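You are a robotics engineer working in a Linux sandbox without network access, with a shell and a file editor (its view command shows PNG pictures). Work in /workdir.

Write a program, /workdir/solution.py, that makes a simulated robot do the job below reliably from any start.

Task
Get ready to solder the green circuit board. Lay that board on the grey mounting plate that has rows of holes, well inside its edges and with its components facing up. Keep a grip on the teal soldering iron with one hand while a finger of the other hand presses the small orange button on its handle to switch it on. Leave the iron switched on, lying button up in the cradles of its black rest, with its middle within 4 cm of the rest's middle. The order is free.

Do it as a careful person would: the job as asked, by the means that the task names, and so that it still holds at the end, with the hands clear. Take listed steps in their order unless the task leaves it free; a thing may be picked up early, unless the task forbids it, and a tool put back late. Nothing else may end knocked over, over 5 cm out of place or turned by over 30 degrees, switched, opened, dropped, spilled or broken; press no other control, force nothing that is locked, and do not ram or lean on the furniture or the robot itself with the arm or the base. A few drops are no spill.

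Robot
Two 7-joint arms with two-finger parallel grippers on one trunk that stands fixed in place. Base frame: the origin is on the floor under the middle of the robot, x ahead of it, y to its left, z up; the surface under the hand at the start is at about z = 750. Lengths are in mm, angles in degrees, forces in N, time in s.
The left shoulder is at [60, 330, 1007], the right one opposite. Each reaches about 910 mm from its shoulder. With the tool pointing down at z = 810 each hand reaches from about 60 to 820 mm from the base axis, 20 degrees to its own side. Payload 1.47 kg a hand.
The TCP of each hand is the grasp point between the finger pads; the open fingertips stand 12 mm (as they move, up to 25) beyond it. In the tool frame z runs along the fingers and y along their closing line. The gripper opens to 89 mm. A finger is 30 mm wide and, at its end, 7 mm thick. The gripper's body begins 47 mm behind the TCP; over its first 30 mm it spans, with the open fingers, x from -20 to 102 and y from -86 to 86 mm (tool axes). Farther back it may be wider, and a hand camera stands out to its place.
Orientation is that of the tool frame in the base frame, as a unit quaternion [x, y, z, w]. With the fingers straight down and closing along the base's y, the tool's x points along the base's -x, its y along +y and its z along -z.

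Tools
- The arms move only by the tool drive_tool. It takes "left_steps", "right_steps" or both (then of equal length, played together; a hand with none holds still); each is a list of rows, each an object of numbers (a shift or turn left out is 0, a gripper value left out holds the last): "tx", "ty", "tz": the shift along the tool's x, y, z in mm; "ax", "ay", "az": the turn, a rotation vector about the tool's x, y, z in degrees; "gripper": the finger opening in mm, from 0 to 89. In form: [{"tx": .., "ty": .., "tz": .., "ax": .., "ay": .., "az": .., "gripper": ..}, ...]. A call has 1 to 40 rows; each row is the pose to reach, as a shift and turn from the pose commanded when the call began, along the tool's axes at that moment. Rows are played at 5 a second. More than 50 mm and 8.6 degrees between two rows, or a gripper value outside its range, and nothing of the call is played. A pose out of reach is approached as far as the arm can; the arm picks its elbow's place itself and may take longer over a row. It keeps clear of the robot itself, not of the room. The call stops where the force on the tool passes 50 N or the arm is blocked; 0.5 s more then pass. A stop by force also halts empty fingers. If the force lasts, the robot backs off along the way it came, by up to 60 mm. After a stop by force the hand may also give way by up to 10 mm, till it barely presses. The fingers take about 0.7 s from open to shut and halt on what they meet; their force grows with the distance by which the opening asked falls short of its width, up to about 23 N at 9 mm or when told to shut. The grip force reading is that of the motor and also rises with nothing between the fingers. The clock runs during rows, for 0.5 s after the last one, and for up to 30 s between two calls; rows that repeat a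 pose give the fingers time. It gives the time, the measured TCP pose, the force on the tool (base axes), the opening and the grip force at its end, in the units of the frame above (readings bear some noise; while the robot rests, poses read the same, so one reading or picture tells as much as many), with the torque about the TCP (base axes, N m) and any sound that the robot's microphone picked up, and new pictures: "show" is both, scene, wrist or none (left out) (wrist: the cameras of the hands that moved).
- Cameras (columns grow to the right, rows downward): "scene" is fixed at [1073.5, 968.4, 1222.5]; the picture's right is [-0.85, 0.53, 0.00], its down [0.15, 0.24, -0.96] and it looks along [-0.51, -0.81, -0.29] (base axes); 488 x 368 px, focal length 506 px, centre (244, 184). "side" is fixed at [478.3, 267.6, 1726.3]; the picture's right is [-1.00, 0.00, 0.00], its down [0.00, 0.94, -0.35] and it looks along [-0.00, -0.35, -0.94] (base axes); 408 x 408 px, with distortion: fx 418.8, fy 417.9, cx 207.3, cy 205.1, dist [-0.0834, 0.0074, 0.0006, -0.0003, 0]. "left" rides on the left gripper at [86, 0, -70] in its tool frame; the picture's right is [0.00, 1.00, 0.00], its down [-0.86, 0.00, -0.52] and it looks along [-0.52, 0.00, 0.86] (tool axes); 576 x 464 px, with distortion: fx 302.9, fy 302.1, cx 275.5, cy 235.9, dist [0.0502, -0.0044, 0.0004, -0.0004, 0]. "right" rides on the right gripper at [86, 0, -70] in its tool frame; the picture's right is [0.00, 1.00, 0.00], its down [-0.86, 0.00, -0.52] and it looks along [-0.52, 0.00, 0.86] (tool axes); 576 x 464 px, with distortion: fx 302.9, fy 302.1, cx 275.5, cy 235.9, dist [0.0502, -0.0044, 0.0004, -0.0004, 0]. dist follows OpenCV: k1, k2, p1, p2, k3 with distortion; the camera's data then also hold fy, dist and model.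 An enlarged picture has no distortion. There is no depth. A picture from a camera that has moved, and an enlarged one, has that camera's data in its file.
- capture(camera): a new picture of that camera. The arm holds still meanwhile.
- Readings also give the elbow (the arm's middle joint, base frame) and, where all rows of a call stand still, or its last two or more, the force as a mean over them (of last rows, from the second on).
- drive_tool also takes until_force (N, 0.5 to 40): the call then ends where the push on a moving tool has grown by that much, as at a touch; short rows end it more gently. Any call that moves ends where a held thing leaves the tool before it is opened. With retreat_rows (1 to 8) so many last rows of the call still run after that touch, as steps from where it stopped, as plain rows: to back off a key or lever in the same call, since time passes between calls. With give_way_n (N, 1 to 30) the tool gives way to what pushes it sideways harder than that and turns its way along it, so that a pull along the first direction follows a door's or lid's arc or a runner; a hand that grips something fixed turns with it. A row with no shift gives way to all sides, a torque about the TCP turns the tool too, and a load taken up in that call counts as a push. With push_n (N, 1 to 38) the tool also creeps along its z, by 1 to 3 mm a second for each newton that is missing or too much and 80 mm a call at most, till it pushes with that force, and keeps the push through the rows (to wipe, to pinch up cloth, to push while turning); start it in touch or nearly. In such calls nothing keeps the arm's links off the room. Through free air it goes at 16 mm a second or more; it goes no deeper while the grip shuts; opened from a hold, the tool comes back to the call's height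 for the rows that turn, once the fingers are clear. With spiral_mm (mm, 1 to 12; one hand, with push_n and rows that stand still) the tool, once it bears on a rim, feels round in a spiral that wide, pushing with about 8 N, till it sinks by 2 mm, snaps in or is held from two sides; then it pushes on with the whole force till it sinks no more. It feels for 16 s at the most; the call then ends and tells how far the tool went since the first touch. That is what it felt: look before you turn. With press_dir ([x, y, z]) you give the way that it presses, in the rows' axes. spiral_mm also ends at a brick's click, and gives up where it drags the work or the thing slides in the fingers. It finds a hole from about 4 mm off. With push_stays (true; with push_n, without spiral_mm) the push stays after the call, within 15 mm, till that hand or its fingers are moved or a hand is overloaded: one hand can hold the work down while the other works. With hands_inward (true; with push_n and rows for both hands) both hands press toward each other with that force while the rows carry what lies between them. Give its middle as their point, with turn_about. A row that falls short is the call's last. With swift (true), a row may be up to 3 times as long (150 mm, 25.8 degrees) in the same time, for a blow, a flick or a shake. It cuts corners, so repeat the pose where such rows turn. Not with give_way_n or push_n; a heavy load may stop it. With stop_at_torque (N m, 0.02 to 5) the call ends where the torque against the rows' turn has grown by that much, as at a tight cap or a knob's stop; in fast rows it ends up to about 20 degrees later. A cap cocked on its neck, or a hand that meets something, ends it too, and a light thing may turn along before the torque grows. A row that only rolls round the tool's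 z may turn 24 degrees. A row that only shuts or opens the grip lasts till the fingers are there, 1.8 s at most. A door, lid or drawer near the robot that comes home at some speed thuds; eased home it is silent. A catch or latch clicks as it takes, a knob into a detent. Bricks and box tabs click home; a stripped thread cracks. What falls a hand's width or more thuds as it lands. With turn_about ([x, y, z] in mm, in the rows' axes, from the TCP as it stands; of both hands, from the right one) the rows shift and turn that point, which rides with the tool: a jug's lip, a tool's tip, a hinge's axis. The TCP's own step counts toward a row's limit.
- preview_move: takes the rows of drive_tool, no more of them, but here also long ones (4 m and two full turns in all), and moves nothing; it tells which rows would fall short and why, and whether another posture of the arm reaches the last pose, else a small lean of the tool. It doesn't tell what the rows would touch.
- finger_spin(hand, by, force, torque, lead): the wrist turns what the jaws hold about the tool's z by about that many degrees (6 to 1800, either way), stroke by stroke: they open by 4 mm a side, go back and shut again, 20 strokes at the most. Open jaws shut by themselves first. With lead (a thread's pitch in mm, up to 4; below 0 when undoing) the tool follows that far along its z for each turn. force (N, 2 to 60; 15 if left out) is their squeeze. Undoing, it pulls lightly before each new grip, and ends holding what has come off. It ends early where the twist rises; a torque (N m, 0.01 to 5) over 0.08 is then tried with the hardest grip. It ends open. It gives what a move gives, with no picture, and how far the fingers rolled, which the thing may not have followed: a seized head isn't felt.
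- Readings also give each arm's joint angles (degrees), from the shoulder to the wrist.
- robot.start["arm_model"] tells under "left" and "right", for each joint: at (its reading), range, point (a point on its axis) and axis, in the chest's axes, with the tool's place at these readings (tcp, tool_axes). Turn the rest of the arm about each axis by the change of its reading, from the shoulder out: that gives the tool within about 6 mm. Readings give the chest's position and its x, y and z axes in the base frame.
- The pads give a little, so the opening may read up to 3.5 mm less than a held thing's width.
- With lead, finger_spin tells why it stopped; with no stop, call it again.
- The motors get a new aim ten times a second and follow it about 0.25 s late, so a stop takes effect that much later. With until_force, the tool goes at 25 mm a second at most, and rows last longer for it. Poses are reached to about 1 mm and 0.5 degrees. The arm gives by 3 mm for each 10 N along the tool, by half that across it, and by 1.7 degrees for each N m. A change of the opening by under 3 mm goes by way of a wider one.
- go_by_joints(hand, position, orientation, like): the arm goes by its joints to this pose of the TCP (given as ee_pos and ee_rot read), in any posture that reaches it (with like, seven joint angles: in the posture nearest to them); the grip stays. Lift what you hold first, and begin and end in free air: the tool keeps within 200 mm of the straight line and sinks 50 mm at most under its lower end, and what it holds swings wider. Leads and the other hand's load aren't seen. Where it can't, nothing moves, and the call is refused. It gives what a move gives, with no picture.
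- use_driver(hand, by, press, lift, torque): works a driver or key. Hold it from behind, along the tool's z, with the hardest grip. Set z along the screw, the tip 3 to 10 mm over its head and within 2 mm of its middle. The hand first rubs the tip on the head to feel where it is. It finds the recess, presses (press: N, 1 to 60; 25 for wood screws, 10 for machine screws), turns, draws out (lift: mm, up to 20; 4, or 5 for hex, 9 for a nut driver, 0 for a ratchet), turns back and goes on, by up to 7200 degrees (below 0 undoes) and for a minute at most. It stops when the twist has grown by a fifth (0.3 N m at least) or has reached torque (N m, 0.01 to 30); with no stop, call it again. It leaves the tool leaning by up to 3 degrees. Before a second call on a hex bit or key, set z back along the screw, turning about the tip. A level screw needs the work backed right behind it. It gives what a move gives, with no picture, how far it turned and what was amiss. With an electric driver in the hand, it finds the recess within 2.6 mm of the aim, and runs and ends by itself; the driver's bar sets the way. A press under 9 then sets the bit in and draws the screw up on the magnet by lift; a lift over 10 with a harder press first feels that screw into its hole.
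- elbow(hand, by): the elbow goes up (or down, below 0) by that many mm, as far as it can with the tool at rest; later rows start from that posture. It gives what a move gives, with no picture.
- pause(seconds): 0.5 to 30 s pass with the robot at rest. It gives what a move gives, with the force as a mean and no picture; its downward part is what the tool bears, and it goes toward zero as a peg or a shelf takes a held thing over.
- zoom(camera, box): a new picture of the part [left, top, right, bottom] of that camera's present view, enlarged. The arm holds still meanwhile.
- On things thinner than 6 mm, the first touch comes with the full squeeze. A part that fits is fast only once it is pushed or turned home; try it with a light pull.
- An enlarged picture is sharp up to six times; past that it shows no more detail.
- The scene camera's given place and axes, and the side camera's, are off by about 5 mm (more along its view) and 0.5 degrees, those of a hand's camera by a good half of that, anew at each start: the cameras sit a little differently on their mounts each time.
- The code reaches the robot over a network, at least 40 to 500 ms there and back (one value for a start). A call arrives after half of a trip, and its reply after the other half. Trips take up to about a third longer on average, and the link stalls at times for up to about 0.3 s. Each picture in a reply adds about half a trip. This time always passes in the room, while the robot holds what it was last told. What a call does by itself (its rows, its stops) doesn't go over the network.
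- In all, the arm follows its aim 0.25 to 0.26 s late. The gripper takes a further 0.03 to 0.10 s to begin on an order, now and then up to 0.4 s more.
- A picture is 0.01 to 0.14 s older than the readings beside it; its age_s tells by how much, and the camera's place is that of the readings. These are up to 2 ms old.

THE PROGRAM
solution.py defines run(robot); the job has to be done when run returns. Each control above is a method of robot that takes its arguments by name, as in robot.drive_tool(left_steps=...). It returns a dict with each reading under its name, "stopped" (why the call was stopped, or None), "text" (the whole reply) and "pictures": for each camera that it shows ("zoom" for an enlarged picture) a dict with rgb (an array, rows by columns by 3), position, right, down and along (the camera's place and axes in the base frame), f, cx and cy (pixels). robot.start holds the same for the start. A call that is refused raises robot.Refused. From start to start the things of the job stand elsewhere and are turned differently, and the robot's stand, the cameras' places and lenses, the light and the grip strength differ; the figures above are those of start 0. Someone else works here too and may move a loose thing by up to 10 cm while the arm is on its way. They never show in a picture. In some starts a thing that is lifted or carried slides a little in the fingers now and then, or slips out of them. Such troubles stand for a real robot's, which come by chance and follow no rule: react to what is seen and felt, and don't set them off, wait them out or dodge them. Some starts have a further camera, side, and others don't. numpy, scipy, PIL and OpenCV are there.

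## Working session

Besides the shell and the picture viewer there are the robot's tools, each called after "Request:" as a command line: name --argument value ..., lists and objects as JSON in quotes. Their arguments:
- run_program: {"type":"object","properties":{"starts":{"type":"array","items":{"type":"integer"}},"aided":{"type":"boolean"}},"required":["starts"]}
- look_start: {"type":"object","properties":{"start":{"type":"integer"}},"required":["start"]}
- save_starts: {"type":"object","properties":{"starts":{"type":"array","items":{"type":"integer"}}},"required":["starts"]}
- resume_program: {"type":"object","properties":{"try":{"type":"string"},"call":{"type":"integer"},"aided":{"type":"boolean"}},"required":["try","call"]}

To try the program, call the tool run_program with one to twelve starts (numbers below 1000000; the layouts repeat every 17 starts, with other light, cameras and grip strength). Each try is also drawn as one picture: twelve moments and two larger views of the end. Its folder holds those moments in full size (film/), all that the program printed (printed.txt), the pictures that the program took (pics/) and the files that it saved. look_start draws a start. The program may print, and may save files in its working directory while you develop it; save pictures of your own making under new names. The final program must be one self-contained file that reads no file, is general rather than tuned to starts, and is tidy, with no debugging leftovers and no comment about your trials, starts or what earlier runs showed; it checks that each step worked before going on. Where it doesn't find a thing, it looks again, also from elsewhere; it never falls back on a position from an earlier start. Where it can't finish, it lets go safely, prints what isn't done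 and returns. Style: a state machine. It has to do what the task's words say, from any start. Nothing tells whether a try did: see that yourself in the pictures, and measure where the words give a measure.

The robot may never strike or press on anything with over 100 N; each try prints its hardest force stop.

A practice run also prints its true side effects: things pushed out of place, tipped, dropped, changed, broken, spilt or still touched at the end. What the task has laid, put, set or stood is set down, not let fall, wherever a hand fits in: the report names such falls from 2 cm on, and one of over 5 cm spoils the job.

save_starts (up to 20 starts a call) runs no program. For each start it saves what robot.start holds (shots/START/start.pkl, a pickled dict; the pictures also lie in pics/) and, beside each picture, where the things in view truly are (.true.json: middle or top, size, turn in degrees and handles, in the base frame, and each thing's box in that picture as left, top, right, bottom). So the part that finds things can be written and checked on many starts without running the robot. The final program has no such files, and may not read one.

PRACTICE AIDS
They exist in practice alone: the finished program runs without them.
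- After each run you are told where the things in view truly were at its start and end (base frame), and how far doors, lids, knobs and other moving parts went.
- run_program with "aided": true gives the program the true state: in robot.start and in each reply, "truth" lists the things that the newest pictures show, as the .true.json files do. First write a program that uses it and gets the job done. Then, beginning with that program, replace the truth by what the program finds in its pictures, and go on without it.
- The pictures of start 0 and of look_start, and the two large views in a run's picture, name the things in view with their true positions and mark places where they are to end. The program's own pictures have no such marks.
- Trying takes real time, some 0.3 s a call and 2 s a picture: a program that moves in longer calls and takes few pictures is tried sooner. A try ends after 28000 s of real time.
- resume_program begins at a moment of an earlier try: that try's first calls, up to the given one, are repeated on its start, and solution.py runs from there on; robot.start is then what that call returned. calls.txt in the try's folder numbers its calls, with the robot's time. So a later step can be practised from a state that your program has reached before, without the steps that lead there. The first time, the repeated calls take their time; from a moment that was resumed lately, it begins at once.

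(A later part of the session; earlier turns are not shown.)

View /workdir/dev/v.png

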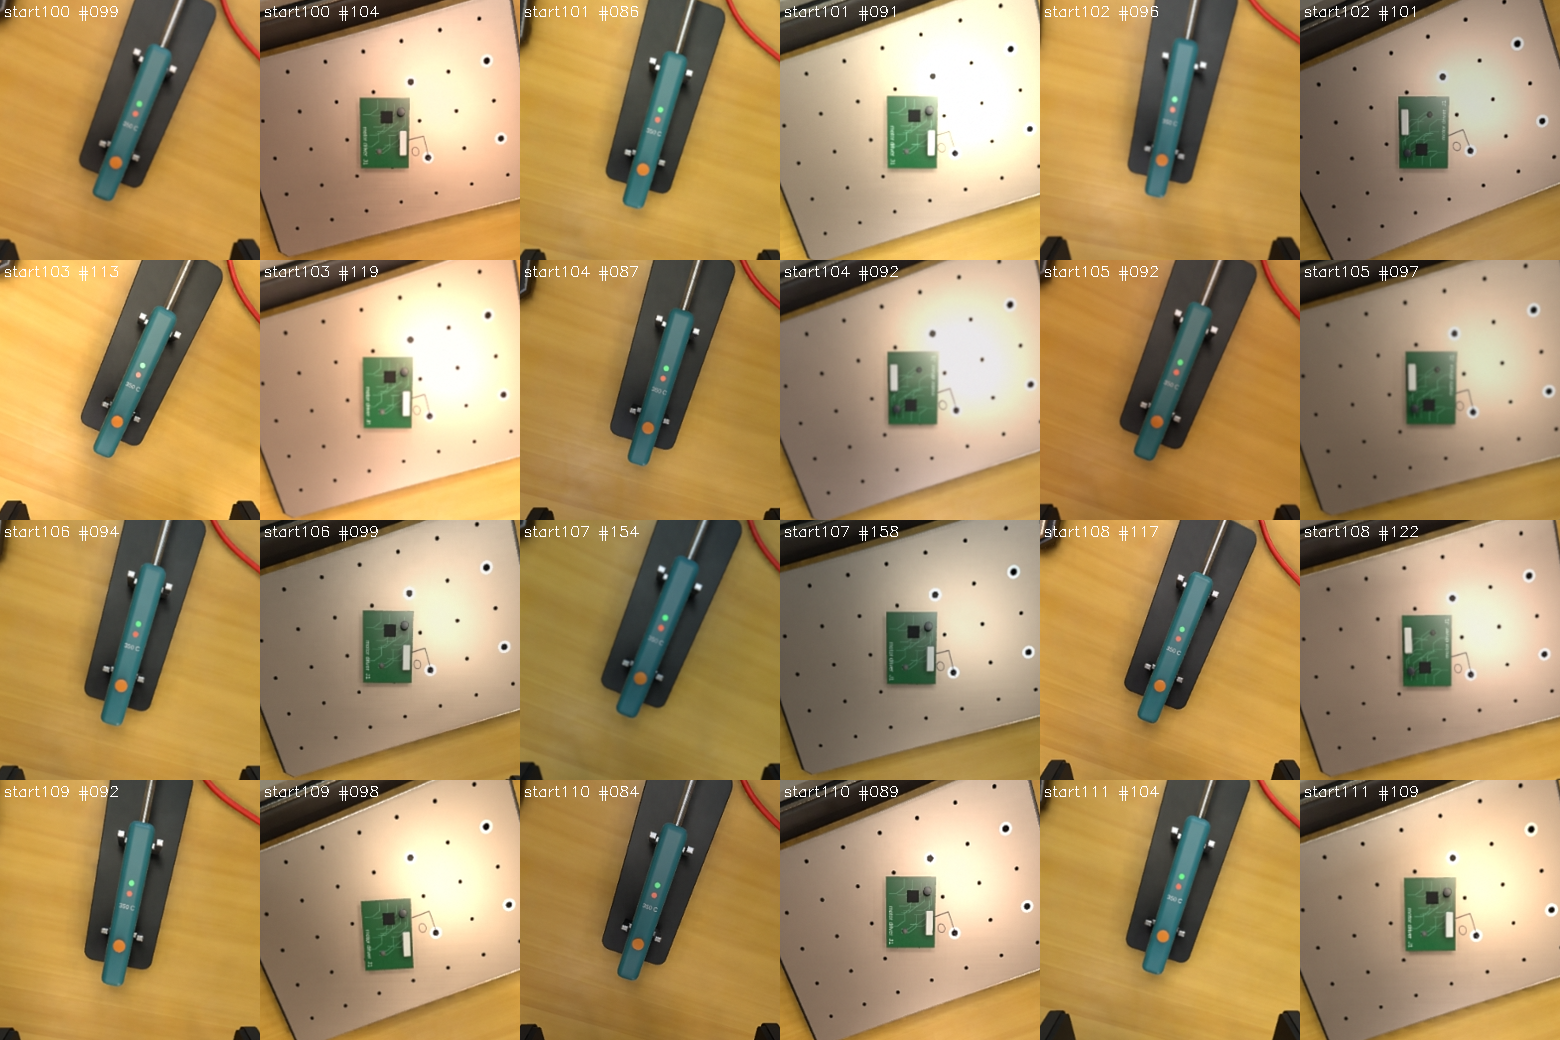

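Request:
run_program --starts '[112,113,114,115,116,70001,123457,250010,333333,480021,777777,999001]'

```text
start 112: the program ran to its end; ended at 179 s after 113 calls; force stops 0; side effects: none; picture: runs/023_start112/film.png
truly, at the start (base frame, mm): circuit board middle [462.0, 331.0, 760.0], turned 172.0 degrees; mounting plate top [726.0, 103.0, 766.0], turned -90.0 degrees; soldering iron middle [406.0, 49.0, 759.0], turned -108.0 degrees; soldering iron button middle [349.0, 66.0, 769.0], slid to -0.0 (shut 0.0, open 2.0); iron rest top [608.0, -160.0, 770.0], turned -90.0 degrees; iron rest middle [620.0, -160.0, 767.0], turned -90.0 degrees; mounting plate middle [726.0, 103.0, 758.0], turned -90.0 degrees; nut middle [475.0, -415.0, 754.0], turned -90.0 degrees; bolt middle [400.0, -420.0, 759.0], turned -10.0 degrees; washer middle [520.0, -420.0, 751.0], turned -90.0 degrees; tissue middle [739.0, 470.0, 750.0]; nut middle [485.0, -445.0, 754.0], turned -70.0 degrees; bolt middle [390.0, -455.0, 759.0], turned 7.0 degrees; phone middle [759.0, 459.0, 754.0], turned -81.0 degrees; upper door latch middle [829.0, -265.0, 934.0], turned to 0.0 degrees (shut 0.0, open 90.0); washer middle [540.0, -450.0, 751.0], turned -90.0 degrees
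truly, at the end (base frame, mm): circuit board middle [726.0, 105.0, 776.0], turned 161.0 degrees; mounting plate top [726.0, 103.0, 766.0], turned -90.0 degrees; soldering iron middle [628.0, -159.0, 779.0], turned -90.0 degrees; iron rest top [608.0, -160.0, 770.0], turned -90.0 degrees; bolt middle [400.0, -420.0, 759.0], turned -10.0 degrees; run switch middle [467.0, -511.0, 794.0], turned to -22.0 degrees (shut -22.0, open 22.0); bolt middle [390.0, -455.0, 759.0], turned 7.0 degrees; nut middle [475.0, -415.0, 754.0], turned -90.0 degrees; nut middle [485.0, -445.0, 754.0], turned -70.0 degrees; washer middle [520.0, -420.0, 751.0], turned -90.0 degrees; washer middle [540.0, -450.0, 751.0], turned -90.0 degrees; test disc middle [485.0, -600.0, 822.0], turned to -0.0 degrees (shut 0.0, open 360.0); motor test jig middle [485.0, -560.0, 780.0], turned -90.0 degrees; supply lead middle [670.0, -432.0, 753.0]; supply lead middle [711.0, -417.0, 753.0]; iron rest middle [620.0, -160.0, 767.0], turned -90.0 degrees
truly, parts that move: soldering iron button slides from 0 (shut) to 2 (open) mm: -0 at the start, -0 to -0 on the way, -0 at the end; upper door latch turns from 0 (shut) to 90 (open) degrees: 0 at the start, 0 to 0 on the way, 0 at the end; test disc turns from 0 (shut) to 360 (open) degrees: -0 at the start, -0 to -0 on the way, -0 at the end; space key slides from 0 (shut) to 4 (open) mm: -0 at the start, -0 to -0 on the way, -0 at the end; right alt key slides from 0 (shut) to 4 (open) mm: -0 at the start, -0 to -0 on the way, -0 at the end; system key slides from 0 (shut) to 4 (open) mm: -0 at the start, -0 to -0 on the way, -0 at the end; menu key slides from 0 (shut) to 4 (open) mm: -0 at the start, -0 to -0 on the way, -0 at the end; comma key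 slides from 0 (shut) to 4 (open) mm: -0 at the start, -0 to -0 on the way, -0 at the end
LAY_IRON: the soldering iron is no longer in the right hand
PICK_IRON: the soldering iron isn't where it was
Done: lay the circuit board on the mounting plate with its components up
Done: switch the soldering iron on and leave it in its rest

start 113: the program ran to its end; ended at 309 s after 170 calls; force stops 0; side effects: none; picture: runs/023_start113/film.png
truly, at the start (base frame, mm): circuit board middle [601.0, 76.0, 760.0], turned -132.0 degrees; mounting plate top [776.0, 153.0, 766.0], turned -90.0 degrees; soldering iron middle [491.0, 213.0, 759.0], turned 17.0 degrees; soldering iron button middle [508.0, 156.0, 769.0], slid to -0.0 (shut 0.0, open 2.0); iron rest top [658.0, -110.0, 770.0], turned -90.0 degrees; mounting plate middle [776.0, 153.0, 758.0], turned -90.0 degrees; tissue middle [789.0, 520.0, 750.0]; phone middle [809.0, 509.0, 754.0], turned -81.0 degrees; ctrl key middle [921.0, 320.0, 780.0], slid to -0.0 (shut 0.0, open 4.0); function key middle [921.0, 297.0, 780.0], slid to -0.0 (shut 0.0, open 4.0); crumpled tissue middle [778.0, 597.0, 764.0]; alt key middle [921.0, 273.0, 780.0], slid to -0.0 (shut 0.0, open 4.0); bolt middle [450.0, -370.0, 759.0], turned -10.0 degrees; shift key middle [940.0, 311.0, 782.0], slid to -0.0 (shut 0.0, open 4.0); space key middle [921.0, 201.0, 781.0], slid to -0.0 (shut 0.0, open 4.0); iron rest middle [670.0, -110.0, 767.0], turned -90.0 degrees
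truly, at the end (base frame, mm): circuit board middle [776.0, 155.0, 776.0], turned 166.0 degrees; mounting plate top [776.0, 153.0, 766.0], turned -90.0 degrees; soldering iron middle [678.0, -110.0, 779.0], turned -90.0 degrees; soldering iron button middle [618.0, -110.0, 789.0], slid to -0.0 (shut 0.0, open 2.0); iron rest top [658.0, -110.0, 770.0], turned -90.0 degrees; bolt middle [440.0, -405.0, 759.0], turned 7.0 degrees; run switch middle [517.0, -461.0, 794.0], turned to -22.0 degrees (shut -22.0, open 22.0); bolt middle [450.0, -370.0, 759.0], turned -10.0 degrees; test disc middle [535.0, -550.0, 822.0], turned to -0.0 degrees (shut 0.0, open 360.0); nut middle [525.0, -365.0, 754.0], turned -90.0 degrees; nut middle [535.0, -395.0, 754.0], turned -70.0 degrees; motor test jig middle [535.0, -510.0, 780.0], turned -90.0 degrees; washer middle [570.0, -370.0, 751.0], turned -90.0 degrees; washer middle [590.0, -400.0, 751.0], turned -90.0 degrees; supply lead middle [720.0, -382.0, 753.0]; supply lead middle [761.0, -367.0, 753.0]
truly, parts that move: soldering iron button slides from 0 (shut) to 2 (open) mm: -0 at the start, -0 to -0 on the way, -0 at the end; ctrl key slides from 0 (shut) to 4 (open) mm: -0 at the start, -0 to -0 on the way, -0 at the end; function key slides from 0 (shut) to 4 (open) mm: -0 at the start, -0 to -0 on the way, -0 at the end; alt key slides from 0 (shut) to 4 (open) mm: -0 at the start, -0 to -0 on the way, -0 at the end; shift key slides from 0 (shut) to 4 (open) mm: -0 at the start, -0 to -0 on the way, -0 at the end; space key slides from 0 (shut) to 4 (open) mm: -0 at the start, -0 to -0 on the way, -0 at the end; run switch turns from -22 (shut) to 22 (open) degrees: -22 at the start, -22 to -22 on the way, -22 at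 the end; right alt key slides from 0 (shut) to 4 (open) mm: -0 at the start, -0 to -0 on the way, -0 at the end
SWITCH_ON: the soldering iron is no longer in the right hand
PICK_IRON: the soldering iron is no longer in the right hand
PICK_IRON: the soldering iron isn't where it was
Done: lay the circuit board on the mounting plate with its components up
Done: switch the soldering iron on and leave it in its rest

start 114: the program ran to its end; ended at 343 s after 197 calls; force stops 0; side effects: none; picture: runs/023_start114/film.png
truly, at the start (base frame, mm): circuit board middle [572.0, 456.0, 760.0], turned 132.0 degrees; mounting plate top [776.0, 153.0, 766.0], turned -90.0 degrees; soldering iron middle [469.0, -96.0, 759.0], turned -136.0 degrees; iron rest top [658.0, -110.0, 770.0], turned -90.0 degrees; iron rest middle [670.0, -110.0, 767.0], turned -90.0 degrees; washer middle [570.0, -370.0, 751.0], turned -90.0 degrees; nut middle [525.0, -365.0, 754.0], turned -90.0 degrees; nut middle [535.0, -395.0, 754.0], turned -70.0 degrees; washer middle [590.0, -400.0, 751.0], turned -90.0 degrees; bolt middle [450.0, -370.0, 759.0], turned -10.0 degrees; supply lead middle [720.0, -382.0, 753.0]; supply lead middle [761.0, -367.0, 753.0]; bolt middle [440.0, -405.0, 759.0], turned 7.0 degrees; computer power button middle [856.0, -251.0, 772.0], slid to -0.0 (shut 0.0, open 2.0); lower door latch middle [879.0, -215.0, 781.0], turned to -0.0 degrees (shut 0.0, open 90.0); barrel plug middle [843.0, -53.0, 755.0], turned -100.0 degrees
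truly, at the end (base frame, mm): circuit board middle [774.0, 154.0, 776.0], turned 166.0 degrees; mounting plate top [776.0, 153.0, 766.0], turned -90.0 degrees; soldering iron middle [676.0, -110.0, 779.0], turned -90.0 degrees; iron rest top [658.0, -110.0, 770.0], turned -90.0 degrees; bolt middle [440.0, -405.0, 759.0], turned 7.0 degrees; run switch middle [517.0, -461.0, 794.0], turned to -22.0 degrees (shut -22.0, open 22.0); bolt middle [450.0, -370.0, 759.0], turned -10.0 degrees; test disc middle [535.0, -550.0, 822.0], turned to -0.0 degrees (shut 0.0, open 360.0); nut middle [525.0, -365.0, 754.0], turned -90.0 degrees; motor test jig middle [535.0, -510.0, 780.0], turned -90.0 degrees; washer middle [570.0, -370.0, 751.0], turned -90.0 degrees; washer middle [590.0, -400.0, 751.0], turned -90.0 degrees; supply lead middle [720.0, -382.0, 753.0]; circuit board middle [600.0, -680.0, 760.0], turned -86.0 degrees; supply lead middle [761.0, -367.0, 753.0]; iron rest middle [670.0, -110.0, 767.0], turned -90.0 degrees
truly, parts that move: computer power button slides from 0 (shut) to 2 (open) mm: -0 at the start, -0 to -0 on the way, -0 at the end; lower door latch turns from 0 (shut) to 90 (open) degrees: -0 at the start, -0 to -0 on the way, -0 at the end; test disc turns from 0 (shut) to 360 (open) degrees: -0 at the start, -0 to -0 on the way, -0 at the end; space key slides from 0 (shut) to 4 (open) mm: -0 at the start, -0 to -0 on the way, -0 at the end; right alt key slides from 0 (shut) to 4 (open) mm: -0 at the start, -0 to -0 on the way, -0 at the end; system key slides from 0 (shut) to 4 (open) mm: -0 at the start, -0 to -0 on the way, -0 at the end; soldering iron button slides from 0 (shut) to 2 (open) mm: -0 at the start, -0 to -0 on the way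, -0 at the end; menu key slides from 0 (shut) to 4 (open) mm: -0 at the start, -0 to -0 on the way, -0 at the end
PICK_BOARD: the circuit board is no longer in the left hand
LAY_IRON: the soldering iron is no longer in the right hand
PICK_IRON: the soldering iron is no longer in the right hand
Done: lay the circuit board on the mounting plate with its components up
Done: switch the soldering iron on and leave it in its rest

start 115: the program ran to its end; ended at 181 s after 109 calls; force stops 0; side effects: none; picture: runs/023_start115/film.png
truly, at the start (base frame, mm): circuit board middle [404.0, 76.0, 760.0], turned -174.0 degrees; mounting plate top [726.0, 53.0, 766.0], turned -90.0 degrees; soldering iron middle [518.0, -33.0, 759.0], turned 158.0 degrees; soldering iron button middle [540.0, 22.0, 769.0], slid to -0.0 (shut 0.0, open 2.0); iron rest top [608.0, -210.0, 770.0], turned -90.0 degrees; mounting plate middle [726.0, 53.0, 758.0], turned -90.0 degrees; alt key middle [871.0, 173.0, 780.0], slid to -0.0 (shut 0.0, open 4.0); function key middle [871.0, 197.0, 780.0], slid to -0.0 (shut 0.0, open 4.0); ctrl key middle [871.0, 220.0, 780.0], slid to -0.0 (shut 0.0, open 4.0); space key middle [871.0, 101.0, 781.0], slid to -0.0 (shut 0.0, open 4.0); iron rest middle [620.0, -210.0, 767.0], turned -90.0 degrees; letter z key middle [890.0, 180.0, 782.0], slid to -0.0 (shut 0.0, open 4.0); letter x key middle [890.0, 161.0, 782.0], slid to -0.0 (shut 0.0, open 4.0); shift key middle [890.0, 211.0, 782.0], slid to -0.0 (shut 0.0, open 4.0); letter c key middle [890.0, 142.0, 782.0], slid to -0.0 (shut 0.0, open 4.0); letter v key middle [890.0, 123.0, 782.0], slid to -0.0 (shut 0.0, open 4.0)
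truly, at the end (base frame, mm): circuit board middle [726.0, 53.0, 776.0], turned 157.0 degrees; mounting plate top [726.0, 53.0, 766.0], turned -90.0 degrees; soldering iron middle [628.0, -209.0, 779.0], turned -90.0 degrees; iron rest top [608.0, -210.0, 770.0], turned -90.0 degrees; bolt middle [400.0, -470.0, 759.0], turned -10.0 degrees; nut middle [475.0, -465.0, 754.0], turned -90.0 degrees; bolt middle [390.0, -505.0, 759.0], turned 7.0 degrees; run switch middle [467.0, -561.0, 794.0], turned to -22.0 degrees (shut -22.0, open 22.0); nut middle [485.0, -495.0, 754.0], turned -70.0 degrees; washer middle [520.0, -470.0, 751.0], turned -90.0 degrees; washer middle [540.0, -500.0, 751.0], turned -90.0 degrees; motor test jig middle [485.0, -610.0, 780.0], turned -90.0 degrees; supply lead middle [670.0, -482.0, 753.0]; iron rest middle [620.0, -210.0, 767.0], turned -90.0 degrees; supply lead middle [711.0, -467.0, 753.0]; crumpled tissue middle [728.0, 497.0, 764.0]
truly, parts that move: soldering iron button slides from 0 (shut) to 2 (open) mm: -0 at the start, -0 to -0 on the way, -0 at the end; alt key slides from 0 (shut) to 4 (open) mm: -0 at the start, -0 to -0 on the way, -0 at the end; function key slides from 0 (shut) to 4 (open) mm: -0 at the start, -0 to -0 on the way, -0 at the end; ctrl key slides from 0 (shut) to 4 (open) mm: -0 at the start, -0 to -0 on the way, -0 at the end; space key slides from 0 (shut) to 4 (open) mm: -0 at the start, -0 to -0 on the way, -0 at the end; letter z key slides from 0 (shut) to 4 (open) mm: -0 at the start, -0 to -0 on the way, -0 at the end; letter x key slides from 0 (shut) to 4 (open) mm: -0 at the start, -0 to -0 on the way, -0 at the end; shift key slides from 0 (shut) to 4 (open) mm: -0 at the start, -0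 to -0 on the way, -0 at the end
PICK_BOARD: the circuit board isn't where it was
SWITCH_ON: the soldering iron is no longer in the right hand
Done: lay the circuit board on the mounting plate with its components up
Done: switch the soldering iron on and leave it in its rest

start 116: the program ran to its end; ended at 141 s after 83 calls; force stops 0; side effects: none; picture: runs/023_start116/film.png
truly, at the start (base frame, mm): circuit board middle [430.0, 263.0, 760.0], turned 35.0 degrees; mounting plate top [676.0, 103.0, 766.0], turned -90.0 degrees; soldering iron middle [358.0, -6.0, 759.0], turned -26.0 degrees; iron rest top [558.0, -160.0, 770.0], turned -90.0 degrees; iron rest middle [570.0, -160.0, 767.0], turned -90.0 degrees; upper door latch middle [779.0, -265.0, 934.0], turned to 0.0 degrees (shut 0.0, open 90.0); washer middle [470.0, -420.0, 751.0], turned -90.0 degrees; nut middle [425.0, -415.0, 754.0], turned -90.0 degrees; washer middle [490.0, -450.0, 751.0], turned -90.0 degrees; nut middle [435.0, -445.0, 754.0], turned -70.0 degrees; bolt middle [350.0, -420.0, 759.0], turned -10.0 degrees; supply lead middle [620.0, -432.0, 753.0]; supply lead middle [661.0, -417.0, 753.0]; computer power button middle [756.0, -301.0, 772.0], slid to -0.0 (shut 0.0, open 2.0); mounting plate middle [676.0, 103.0, 758.0], turned -90.0 degrees; lower door latch middle [779.0, -265.0, 781.0], turned to -0.0 degrees (shut 0.0, open 90.0)
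truly, at the end (base frame, mm): circuit board middle [677.0, 103.0, 776.0], turned -20.0 degrees; mounting plate top [676.0, 103.0, 766.0], turned -90.0 degrees; soldering iron middle [578.0, -161.0, 779.0], turned -90.0 degrees; iron rest top [558.0, -160.0, 770.0], turned -90.0 degrees; run switch middle [417.0, -511.0, 794.0], turned to -22.0 degrees (shut -22.0, open 22.0); nut middle [425.0, -415.0, 754.0], turned -90.0 degrees; nut middle [435.0, -445.0, 754.0], turned -70.0 degrees; bolt middle [350.0, -420.0, 759.0], turned -10.0 degrees; washer middle [470.0, -420.0, 751.0], turned -90.0 degrees; bolt middle [340.0, -455.0, 759.0], turned 7.0 degrees; washer middle [490.0, -450.0, 751.0], turned -90.0 degrees; test disc middle [435.0, -600.0, 822.0], turned to -0.0 degrees (shut 0.0, open 360.0); motor test jig middle [435.0, -560.0, 780.0], turned -90.0 degrees; supply lead middle [620.0, -432.0, 753.0]; supply lead middle [661.0, -417.0, 753.0]; tissue middle [689.0, 470.0, 750.0]
truly, parts that move: upper door latch turns from 0 (shut) to 90 (open) degrees: 0 at the start, 0 to 0 on the way, 0 at the end; computer power button slides from 0 (shut) to 2 (open) mm: -0 at the start, -0 to -0 on the way, -0 at the end; lower door latch turns from 0 (shut) to 90 (open) degrees: -0 at the start, -0 to -0 on the way, -0 at the end; test disc turns from 0 (shut) to 360 (open) degrees: -0 at the start, -0 to -0 on the way, -0 at the end; space key slides from 0 (shut) to 4 (open) mm: -0 at the start, -0 to -0 on the way, -0 at the end; right alt key slides from 0 (shut) to 4 (open) mm: -0 at the start, -0 to -0 on the way, -0 at the end; soldering iron button slides from 0 (shut) to 2 (open) mm: -0 at the start, -0 to -0 on the way, -0 at the end; system key slides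 from 0 (shut) to 4 (open) mm: -0 at the start, -0 to -0 on the way, -0 at the end
Done: lay the circuit board on the mounting plate with its components up
Done: switch the soldering iron on and leave it in its rest

start 70001: the program ran to its end; ended at 135 s after 72 calls; force stops 0; side effects: none; picture: runs/023_start70001/film.png
truly, at the start (base frame, mm): circuit board middle [572.0, 456.0, 760.0], turned 132.0 degrees; mounting plate top [776.0, 153.0, 766.0], turned -90.0 degrees; soldering iron middle [469.0, -96.0, 759.0], turned -136.0 degrees; soldering iron button middle [428.0, -53.0, 769.0], slid to -0.0 (shut 0.0, open 2.0); iron rest top [658.0, -110.0, 770.0], turned -90.0 degrees; iron rest middle [670.0, -110.0, 767.0], turned -90.0 degrees; nut middle [525.0, -365.0, 754.0], turned -90.0 degrees; washer middle [570.0, -370.0, 751.0], turned -90.0 degrees; bolt middle [450.0, -370.0, 759.0], turned -10.0 degrees; nut middle [535.0, -395.0, 754.0], turned -70.0 degrees; washer middle [590.0, -400.0, 751.0], turned -90.0 degrees; bolt middle [440.0, -405.0, 759.0], turned 7.0 degrees; upper door latch middle [879.0, -215.0, 934.0], turned to 0.0 degrees (shut 0.0, open 90.0); supply lead middle [720.0, -381.0, 753.0]; mounting plate middle [776.0, 153.0, 758.0], turned -90.0 degrees; tissue middle [789.0, 520.0, 750.0]
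truly, at the end (base frame, mm): circuit board middle [777.0, 154.0, 776.0], turned 165.0 degrees; mounting plate top [776.0, 153.0, 766.0], turned -90.0 degrees; soldering iron middle [675.0, -109.0, 779.0], turned -90.0 degrees; iron rest top [658.0, -110.0, 770.0], turned -90.0 degrees; bolt middle [440.0, -405.0, 759.0], turned 7.0 degrees; run switch middle [517.0, -461.0, 794.0], turned to -22.0 degrees (shut -22.0, open 22.0); bolt middle [450.0, -370.0, 759.0], turned -10.0 degrees; test disc middle [535.0, -550.0, 822.0], turned to -0.0 degrees (shut 0.0, open 360.0); nut middle [525.0, -365.0, 754.0], turned -90.0 degrees; nut middle [535.0, -395.0, 754.0], turned -70.0 degrees; motor test jig middle [535.0, -510.0, 780.0], turned -90.0 degrees; washer middle [570.0, -370.0, 751.0], turned -90.0 degrees; washer middle [590.0, -400.0, 751.0], turned -90.0 degrees; supply lead middle [720.0, -381.0, 753.0]; circuit board middle [600.0, -680.0, 760.0], turned -86.0 degrees; supply lead middle [762.0, -366.0, 753.0]
truly, parts that move: soldering iron button slides from 0 (shut) to 2 (open) mm: -0 at the start, -0 to -0 on the way, -0 at the end; upper door latch turns from 0 (shut) to 90 (open) degrees: 0 at the start, 0 to 0 on the way, 0 at the end; test disc turns from 0 (shut) to 360 (open) degrees: -0 at the start, -0 to -0 on the way, -0 at the end; space key slides from 0 (shut) to 4 (open) mm: -0 at the start, -0 to -0 on the way, -0 at the end; right alt key slides from 0 (shut) to 4 (open) mm: -0 at the start, -0 to -0 on the way, -0 at the end; system key slides from 0 (shut) to 4 (open) mm: -0 at the start, -0 to -0 on the way, -0 at the end; menu key slides from 0 (shut) to 4 (open) mm: -0 at the start, -0 to -0 on the way, -0 at the end; comma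 key slides from 0 (shut) to 4 (open) mm: -0 at the start, -0 to -0 on the way, -0 at the end
LAY_BOARD: the circuit board is no longer in the left hand
Done: lay the circuit board on the mounting plate with its components up
Done: switch the soldering iron on and leave it in its rest

start 123457: the program ran to its end; ended at 366 s after 191 calls; force stops 0; side effects: none; picture: runs/023_start123457/film.png
truly, at the start (base frame, mm): circuit board middle [472.0, 195.0, 760.0], turned -26.0 degrees; mounting plate top [726.0, 153.0, 766.0], turned -90.0 degrees; soldering iron middle [424.0, 24.0, 759.0], turned -20.0 degrees; soldering iron button middle [403.0, -32.0, 769.0], slid to -0.0 (shut 0.0, open 2.0); iron rest top [608.0, -110.0, 770.0], turned -90.0 degrees; iron rest middle [620.0, -110.0, 767.0], turned -90.0 degrees; nut middle [475.0, -365.0, 754.0], turned -90.0 degrees; bolt middle [400.0, -370.0, 759.0], turned -10.0 degrees; washer middle [520.0, -370.0, 751.0], turned -90.0 degrees; nut middle [485.0, -395.0, 754.0], turned -70.0 degrees; bolt middle [390.0, -405.0, 759.0], turned 7.0 degrees; washer middle [540.0, -400.0, 751.0], turned -90.0 degrees; run switch middle [467.0, -461.0, 794.0], turned to -22.0 degrees (shut -22.0, open 22.0); upper door latch middle [829.0, -215.0, 934.0], turned to 0.0 degrees (shut 0.0, open 90.0); supply lead middle [670.0, -382.0, 753.0]; mounting plate middle [726.0, 153.0, 758.0], turned -90.0 degrees
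truly, at the end (base frame, mm): circuit board middle [728.0, 153.0, 776.0], turned -15.0 degrees; mounting plate top [726.0, 153.0, 766.0], turned -90.0 degrees; soldering iron middle [628.0, -111.0, 779.0], turned -90.0 degrees; iron rest top [608.0, -110.0, 770.0], turned -90.0 degrees; run switch middle [467.0, -461.0, 794.0], turned to -22.0 degrees (shut -22.0, open 22.0); bolt middle [390.0, -405.0, 759.0], turned 7.0 degrees; bolt middle [400.0, -370.0, 759.0], turned -10.0 degrees; test disc middle [485.0, -550.0, 822.0], turned to -0.0 degrees (shut 0.0, open 360.0); nut middle [475.0, -365.0, 754.0], turned -90.0 degrees; nut middle [485.0, -395.0, 754.0], turned -70.0 degrees; motor test jig middle [485.0, -510.0, 780.0], turned -90.0 degrees; washer middle [520.0, -370.0, 751.0], turned -90.0 degrees; washer middle [540.0, -400.0, 751.0], turned -90.0 degrees; supply lead middle [670.0, -382.0, 753.0]; supply lead middle [711.0, -367.0, 753.0]; circuit board middle [550.0, -680.0, 760.0], turned -86.0 degrees
truly, parts that move: soldering iron button slides from 0 (shut) to 2 (open) mm: -0 at the start, -0 to -0 on the way, -0 at the end; run switch turns from -22 (shut) to 22 (open) degrees: -22 at the start, -22 to -22 on the way, -22 at the end; upper door latch turns from 0 (shut) to 90 (open) degrees: 0 at the start, 0 to 0 on the way, 0 at the end; test disc turns from 0 (shut) to 360 (open) degrees: -0 at the start, -0 to -0 on the way, -0 at the end; space key slides from 0 (shut) to 4 (open) mm: -0 at the start, -0 to -0 on the way, -0 at the end; right alt key slides from 0 (shut) to 4 (open) mm: -0 at the start, -0 to -0 on the way, -0 at the end; system key slides from 0 (shut) to 4 (open) mm: -0 at the start, -0 to -0 on the way, -0 at the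 end; menu key slides from 0 (shut) to 4 (open) mm: -0 at the start, -0 to -0 on the way, -0 at the end
PICK_IRON: the soldering iron isn't where it was
SWITCH_ON: the soldering iron has slid too far in the hand
SWITCH_ON: the soldering iron has slid too far in the hand
PICK_IRON: the soldering iron is no longer in the right hand
PICK_IRON: the soldering iron is no longer in the right hand
Done: lay the circuit board on the mounting plate with its components up
Done: switch the soldering iron on and leave it in its rest

start 250010: the program ran to its end; ended at 139 s after 83 calls; force stops 0; side effects: none; picture: runs/023_start250010/film.png
truly, at the start (base frame, mm): circuit board middle [469.0, 340.0, 760.0], turned 144.0 degrees; mounting plate top [676.0, 103.0, 766.0], turned -90.0 degrees; soldering iron middle [384.0, 101.0, 759.0], turned -77.0 degrees; iron rest top [558.0, -160.0, 770.0], turned -90.0 degrees; iron rest middle [570.0, -160.0, 767.0], turned -90.0 degrees; mounting plate middle [676.0, 103.0, 758.0], turned -90.0 degrees; tissue middle [689.0, 470.0, 750.0]; crumpled tissue middle [678.0, 547.0, 764.0]; phone middle [709.0, 459.0, 754.0], turned -81.0 degrees; barrel plug middle [743.0, -103.0, 755.0], turned -100.0 degrees; upper door latch middle [779.0, -265.0, 934.0], turned to 0.0 degrees (shut 0.0, open 90.0); right arrow key middle [822.0, -56.0, 780.0], slid to -0.0 (shut 0.0, open 4.0); down arrow key middle [822.0, -37.0, 780.0], slid to -0.0 (shut 0.0, open 4.0); left arrow key middle [822.0, -18.0, 780.0], slid to -0.0 (shut 0.0, open 4.0); right ctrl key middle [822.0, 9.0, 780.0], slid to -0.0 (shut 0.0, open 4.0); nut middle [425.0, -415.0, 754.0], turned -90.0 degrees
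truly, at the end (base frame, mm): circuit board middle [676.0, 104.0, 776.0], turned 160.0 degrees; mounting plate top [676.0, 103.0, 766.0], turned -90.0 degrees; soldering iron middle [578.0, -159.0, 779.0], turned -90.0 degrees; iron rest top [558.0, -160.0, 770.0], turned -90.0 degrees; run switch middle [417.0, -511.0, 794.0], turned to -22.0 degrees (shut -22.0, open 22.0); nut middle [425.0, -415.0, 754.0], turned -90.0 degrees; nut middle [435.0, -445.0, 754.0], turned -70.0 degrees; bolt middle [350.0, -420.0, 759.0], turned -10.0 degrees; washer middle [470.0, -420.0, 751.0], turned -90.0 degrees; bolt middle [340.0, -455.0, 759.0], turned 7.0 degrees; washer middle [490.0, -450.0, 751.0], turned -90.0 degrees; test disc middle [435.0, -600.0, 822.0], turned to -0.0 degrees (shut 0.0, open 360.0); motor test jig middle [435.0, -560.0, 780.0], turned -90.0 degrees; supply lead middle [620.0, -432.0, 753.0]; supply lead middle [661.0, -417.0, 753.0]; iron rest middle [570.0, -160.0, 767.0], turned -90.0 degrees
truly, parts that move: upper door latch turns from 0 (shut) to 90 (open) degrees: 0 at the start, 0 to 0 on the way, 0 at the end; right arrow key slides from 0 (shut) to 4 (open) mm: -0 at the start, -0 to -0 on the way, -0 at the end; down arrow key slides from 0 (shut) to 4 (open) mm: -0 at the start, -0 to -0 on the way, -0 at the end; left arrow key slides from 0 (shut) to 4 (open) mm: -0 at the start, -0 to -0 on the way, -0 at the end; right ctrl key slides from 0 (shut) to 4 (open) mm: -0 at the start, -0 to -0 on the way, -0 at the end; test disc turns from 0 (shut) to 360 (open) degrees: -0 at the start, -0 to -0 on the way, -0 at the end; alt key slides from 0 (shut) to 4 (open) mm: -0 at the start, -0 to -0 on the way, -0 at the end; space key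 slides from 0 (shut) to 4 (open) mm: -0 at the start, -0 to -0 on the way, -0 at the end
PICK_BOARD: the circuit board isn't where it was
Done: lay the circuit board on the mounting plate with its components up
Done: switch the soldering iron on and leave it in its rest

start 333333: the program ran to its end; ended at 151 s after 94 calls; force stops 0; side effects: none; picture: runs/023_start333333/film.png
truly, at the start (base frame, mm): circuit board middle [430.0, 263.0, 760.0], turned 35.0 degrees; mounting plate top [676.0, 103.0, 766.0], turned -90.0 degrees; soldering iron middle [358.0, -6.0, 759.0], turned -26.0 degrees; soldering iron button middle [332.0, -60.0, 769.0], slid to -0.0 (shut 0.0, open 2.0); iron rest top [558.0, -160.0, 770.0], turned -90.0 degrees; tissue middle [689.0, 470.0, 750.0]; phone middle [709.0, 459.0, 754.0], turned -81.0 degrees; iron rest middle [570.0, -160.0, 767.0], turned -90.0 degrees; crumpled tissue middle [678.0, 547.0, 764.0]; ctrl key middle [821.0, 270.0, 780.0], slid to -0.0 (shut 0.0, open 4.0); function key middle [821.0, 247.0, 780.0], slid to -0.0 (shut 0.0, open 4.0); mounting plate middle [676.0, 103.0, 758.0], turned -90.0 degrees; alt key middle [821.0, 223.0, 780.0], slid to -0.0 (shut 0.0, open 4.0); shift key middle [840.0, 261.0, 782.0], slid to -0.0 (shut 0.0, open 4.0); upper door latch middle [779.0, -265.0, 934.0], turned to 0.0 degrees (shut 0.0, open 90.0); letter z key middle [840.0, 230.0, 782.0], slid to -0.0 (shut 0.0, open 4.0)
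truly, at the end (base frame, mm): circuit board middle [677.0, 104.0, 776.0], turned -20.0 degrees; mounting plate top [676.0, 103.0, 766.0], turned -90.0 degrees; soldering iron middle [577.0, -161.0, 779.0], turned -90.0 degrees; iron rest top [558.0, -160.0, 770.0], turned -90.0 degrees; run switch middle [417.0, -511.0, 794.0], turned to -22.0 degrees (shut -22.0, open 22.0); nut middle [425.0, -415.0, 754.0], turned -90.0 degrees; nut middle [435.0, -445.0, 754.0], turned -70.0 degrees; bolt middle [350.0, -420.0, 759.0], turned -10.0 degrees; washer middle [470.0, -420.0, 751.0], turned -90.0 degrees; bolt middle [340.0, -455.0, 759.0], turned 7.0 degrees; washer middle [490.0, -450.0, 751.0], turned -90.0 degrees; test disc middle [435.0, -600.0, 822.0], turned to -0.0 degrees (shut 0.0, open 360.0); motor test jig middle [435.0, -560.0, 780.0], turned -90.0 degrees; supply lead middle [620.0, -432.0, 753.0]; supply lead middle [661.0, -417.0, 753.0]; iron rest middle [570.0, -160.0, 767.0], turned -90.0 degrees
truly, parts that move: soldering iron button slides from 0 (shut) to 2 (open) mm: -0 at the start, -0 to -0 on the way, -0 at the end; ctrl key slides from 0 (shut) to 4 (open) mm: -0 at the start, -0 to -0 on the way, -0 at the end; function key slides from 0 (shut) to 4 (open) mm: -0 at the start, -0 to -0 on the way, -0 at the end; alt key slides from 0 (shut) to 4 (open) mm: -0 at the start, -0 to -0 on the way, -0 at the end; shift key slides from 0 (shut) to 4 (open) mm: -0 at the start, -0 to -0 on the way, -0 at the end; upper door latch turns from 0 (shut) to 90 (open) degrees: 0 at the start, 0 to 0 on the way, 0 at the end; letter z key slides from 0 (shut) to 4 (open) mm: -0 at the start, -0 to -0 on the way, -0 at the end; space key slides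 from 0 (shut) to 4 (open) mm: -0 at the start, -0 to -0 on the way, -0 at the end
PICK_BOARD: the circuit board isn't where it was
Done: lay the circuit board on the mounting plate with its components up
Done: switch the soldering iron on and leave it in its rest

start 480021: the program ran to its end; ended at 159 s after 84 calls; force stops 0; side effects: none; picture: runs/023_start480021/film.png
truly, at the start (base frame, mm): circuit board middle [487.0, -18.0, 760.0], turned 159.0 degrees; mounting plate top [726.0, 103.0, 766.0], turned -90.0 degrees; soldering iron middle [398.0, -180.0, 759.0], turned -146.0 degrees; soldering iron button middle [365.0, -130.0, 769.0], slid to -0.0 (shut 0.0, open 2.0); iron rest top [608.0, -160.0, 770.0], turned -90.0 degrees; bolt middle [400.0, -420.0, 759.0], turned -10.0 degrees; nut middle [475.0, -415.0, 754.0], turned -90.0 degrees; iron rest middle [620.0, -160.0, 767.0], turned -90.0 degrees; washer middle [520.0, -420.0, 751.0], turned -90.0 degrees; bolt middle [390.0, -455.0, 759.0], turned 7.0 degrees; nut middle [485.0, -445.0, 754.0], turned -70.0 degrees; run switch middle [467.0, -511.0, 794.0], turned to -22.0 degrees (shut -22.0, open 22.0); washer middle [540.0, -450.0, 751.0], turned -90.0 degrees; mounting plate middle [726.0, 103.0, 758.0], turned -90.0 degrees; motor test jig middle [485.0, -560.0, 780.0], turned -90.0 degrees; supply lead middle [670.0, -432.0, 753.0]
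truly, at the end (base frame, mm): circuit board middle [709.0, 96.0, 776.0], turned 163.0 degrees; mounting plate top [726.0, 103.0, 766.0], turned -90.0 degrees; soldering iron middle [628.0, -161.0, 779.0], turned -90.0 degrees; iron rest top [608.0, -160.0, 770.0], turned -90.0 degrees; bolt middle [400.0, -420.0, 759.0], turned -10.0 degrees; run switch middle [467.0, -511.0, 794.0], turned to -22.0 degrees (shut -22.0, open 22.0); bolt middle [390.0, -455.0, 759.0], turned 7.0 degrees; nut middle [475.0, -415.0, 754.0], turned -90.0 degrees; nut middle [485.0, -445.0, 754.0], turned -70.0 degrees; washer middle [520.0, -420.0, 751.0], turned -90.0 degrees; washer middle [540.0, -450.0, 751.0], turned -90.0 degrees; test disc middle [485.0, -600.0, 822.0], turned to -0.0 degrees (shut 0.0, open 360.0); motor test jig middle [485.0, -560.0, 780.0], turned -90.0 degrees; supply lead middle [670.0, -432.0, 753.0]; supply lead middle [711.0, -417.0, 753.0]; iron rest middle [620.0, -160.0, 767.0], turned -90.0 degrees
truly, parts that move: soldering iron button slides from 0 (shut) to 2 (open) mm: -0 at the start, -0 to -0 on the way, -0 at the end; run switch turns from -22 (shut) to 22 (open) degrees: -22 at the start, -22 to -22 on the way, -22 at the end; test disc turns from 0 (shut) to 360 (open) degrees: -0 at the start, -0 to -0 on the way, -0 at the end; space key slides from 0 (shut) to 4 (open) mm: -0 at the start, -0 to -0 on the way, -0 at the end; right alt key slides from 0 (shut) to 4 (open) mm: -0 at the start, -0 to -0 on the way, -0 at the end; system key slides from 0 (shut) to 4 (open) mm: -0 at the start, -0 to -0 on the way, -0 at the end; menu key slides from 0 (shut) to 4 (open) mm: -0 at the start, -0 to -0 on the way, -0 at the end; comma key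 slides from 0 (shut) to 4 (open) mm: -0 at the start, -0 to -0 on the way, -0 at the end
LAY_BOARD: the circuit board is no longer in the left hand
LAY_BOARD: the circuit board is no longer in the left hand
Done: lay the circuit board on the mounting plate with its components up
Done: switch the soldering iron on and leave it in its rest

start 777777: the program ran to its end; ended at 141 s after 78 calls; force stops 0; side effects: none; picture: runs/023_start777777/film.png
truly, at the start (base frame, mm): circuit board middle [462.0, 331.0, 760.0], turned 172.0 degrees; mounting plate top [726.0, 103.0, 766.0], turned -90.0 degrees; soldering iron middle [406.0, 49.0, 759.0], turned -108.0 degrees; soldering iron button middle [349.0, 66.0, 769.0], slid to -0.0 (shut 0.0, open 2.0); iron rest top [608.0, -160.0, 770.0], turned -90.0 degrees; iron rest middle [620.0, -160.0, 767.0], turned -90.0 degrees; nut middle [475.0, -415.0, 754.0], turned -90.0 degrees; washer middle [520.0, -420.0, 751.0], turned -90.0 degrees; bolt middle [400.0, -420.0, 759.0], turned -10.0 degrees; mounting plate middle [726.0, 103.0, 758.0], turned -90.0 degrees; nut middle [485.0, -445.0, 754.0], turned -70.0 degrees; barrel plug middle [793.0, -103.0, 755.0], turned -100.0 degrees; tissue middle [739.0, 470.0, 750.0]; washer middle [540.0, -450.0, 751.0], turned -90.0 degrees; bolt middle [390.0, -455.0, 759.0], turned 7.0 degrees; phone middle [759.0, 459.0, 754.0], turned -81.0 degrees
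truly, at the end (base frame, mm): circuit board middle [726.0, 104.0, 776.0], turned 161.0 degrees; mounting plate top [726.0, 103.0, 766.0], turned -90.0 degrees; soldering iron middle [626.0, -161.0, 779.0], turned -90.0 degrees; iron rest top [608.0, -160.0, 770.0], turned -90.0 degrees; bolt middle [400.0, -420.0, 759.0], turned -10.0 degrees; run switch middle [467.0, -511.0, 794.0], turned to -22.0 degrees (shut -22.0, open 22.0); bolt middle [390.0, -455.0, 759.0], turned 7.0 degrees; nut middle [475.0, -415.0, 754.0], turned -90.0 degrees; nut middle [485.0, -445.0, 754.0], turned -70.0 degrees; washer middle [520.0, -420.0, 751.0], turned -90.0 degrees; washer middle [540.0, -450.0, 751.0], turned -90.0 degrees; test disc middle [485.0, -600.0, 822.0], turned to -0.0 degrees (shut 0.0, open 360.0); motor test jig middle [485.0, -560.0, 780.0], turned -90.0 degrees; supply lead middle [670.0, -432.0, 753.0]; supply lead middle [711.0, -417.0, 753.0]; iron rest middle [620.0, -160.0, 767.0], turned -90.0 degrees
truly, parts that move: soldering iron button slides from 0 (shut) to 2 (open) mm: -0 at the start, -0 to -0 on the way, -0 at the end; run switch turns from -22 (shut) to 22 (open) degrees: -22 at the start, -22 to -22 on the way, -22 at the end; test disc turns from 0 (shut) to 360 (open) degrees: -0 at the start, -0 to -0 on the way, -0 at the end; space key slides from 0 (shut) to 4 (open) mm: -0 at the start, -0 to -0 on the way, -0 at the end; right alt key slides from 0 (shut) to 4 (open) mm: -0 at the start, -0 to -0 on the way, -0 at the end; system key slides from 0 (shut) to 4 (open) mm: -0 at the start, -0 to -0 on the way, -0 at the end; menu key slides from 0 (shut) to 4 (open) mm: -0 at the start, -0 to -0 on the way, -0 at the end; comma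 key slides from 0 (shut) to 4 (open) mm: -0 at the start, -0 to -0 on the way, -0 at the end
Done: lay the circuit board on the mounting plate with its components up
Done: switch the soldering iron on and leave it in its rest

start 999001: the program ran to its end; ended at 173 s after 86 calls; force stops 0; side effects: none; picture: runs/023_start999001/film.png
truly, at the start (base frame, mm): circuit board middle [404.0, 76.0, 760.0], turned -174.0 degrees; mounting plate top [726.0, 53.0, 766.0], turned -90.0 degrees; soldering iron middle [518.0, -33.0, 759.0], turned 158.0 degrees; soldering iron button middle [540.0, 22.0, 769.0], slid to -0.0 (shut 0.0, open 2.0); iron rest top [608.0, -210.0, 770.0], turned -90.0 degrees; iron rest middle [620.0, -210.0, 767.0], turned -90.0 degrees; mounting plate middle [726.0, 53.0, 758.0], turned -90.0 degrees; nut middle [475.0, -465.0, 754.0], turned -90.0 degrees; bolt middle [400.0, -470.0, 759.0], turned -10.0 degrees; washer middle [520.0, -470.0, 751.0], turned -90.0 degrees; upper door latch middle [829.0, -315.0, 934.0], turned to 0.0 degrees (shut 0.0, open 90.0); nut middle [485.0, -495.0, 754.0], turned -70.0 degrees
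truly, at the end (base frame, mm): circuit board middle [727.0, 54.0, 776.0], turned 157.0 degrees; mounting plate top [726.0, 53.0, 766.0], turned -90.0 degrees; soldering iron middle [625.0, -211.0, 779.0], turned -90.0 degrees; iron rest top [608.0, -210.0, 770.0], turned -90.0 degrees; bolt middle [400.0, -470.0, 759.0], turned -10.0 degrees; nut middle [475.0, -465.0, 754.0], turned -90.0 degrees; bolt middle [390.0, -505.0, 759.0], turned 7.0 degrees; run switch middle [467.0, -561.0, 794.0], turned to -22.0 degrees (shut -22.0, open 22.0); nut middle [485.0, -495.0, 754.0], turned -70.0 degrees; washer middle [520.0, -470.0, 751.0], turned -90.0 degrees; washer middle [540.0, -500.0, 751.0], turned -90.0 degrees; motor test jig middle [485.0, -610.0, 780.0], turned -90.0 degrees; supply lead middle [670.0, -482.0, 753.0]; iron rest middle [620.0, -210.0, 767.0], turned -90.0 degrees; supply lead middle [711.0, -467.0, 753.0]; crumpled tissue middle [728.0, 497.0, 764.0]
truly, parts that move: soldering iron button slides from 0 (shut) to 2 (open) mm: -0 at the start, -0 to -0 on the way, -0 at the end; upper door latch turns from 0 (shut) to 90 (open) degrees: 0 at the start, 0 to 0 on the way, 0 at the end; space key slides from 0 (shut) to 4 (open) mm: -0 at the start, -0 to -0 on the way, -0 at the end; right alt key slides from 0 (shut) to 4 (open) mm: -0 at the start, -0 to -0 on the way, -0 at the end; system key slides from 0 (shut) to 4 (open) mm: -0 at the start, -0 to -0 on the way, -0 at the end; menu key slides from 0 (shut) to 4 (open) mm: -0 at the start, -0 to -0 on the way, -0 at the end; comma key slides from 0 (shut) to 4 (open) mm: -0 at the start, -0 to -0 on the way, -0 at the end; letter m key slides from 0 (shut) to 4 (open) mm: -0 at the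 start, -0 to -0 on the way, -0 at the end
Done: lay the circuit board on the mounting plate with its components up
Done: switch the soldering iron on and leave it in its rest
```

```bash
cd /workdir && python3 dev/endsheet.py runs/023_*
```

```text
(no output)
```

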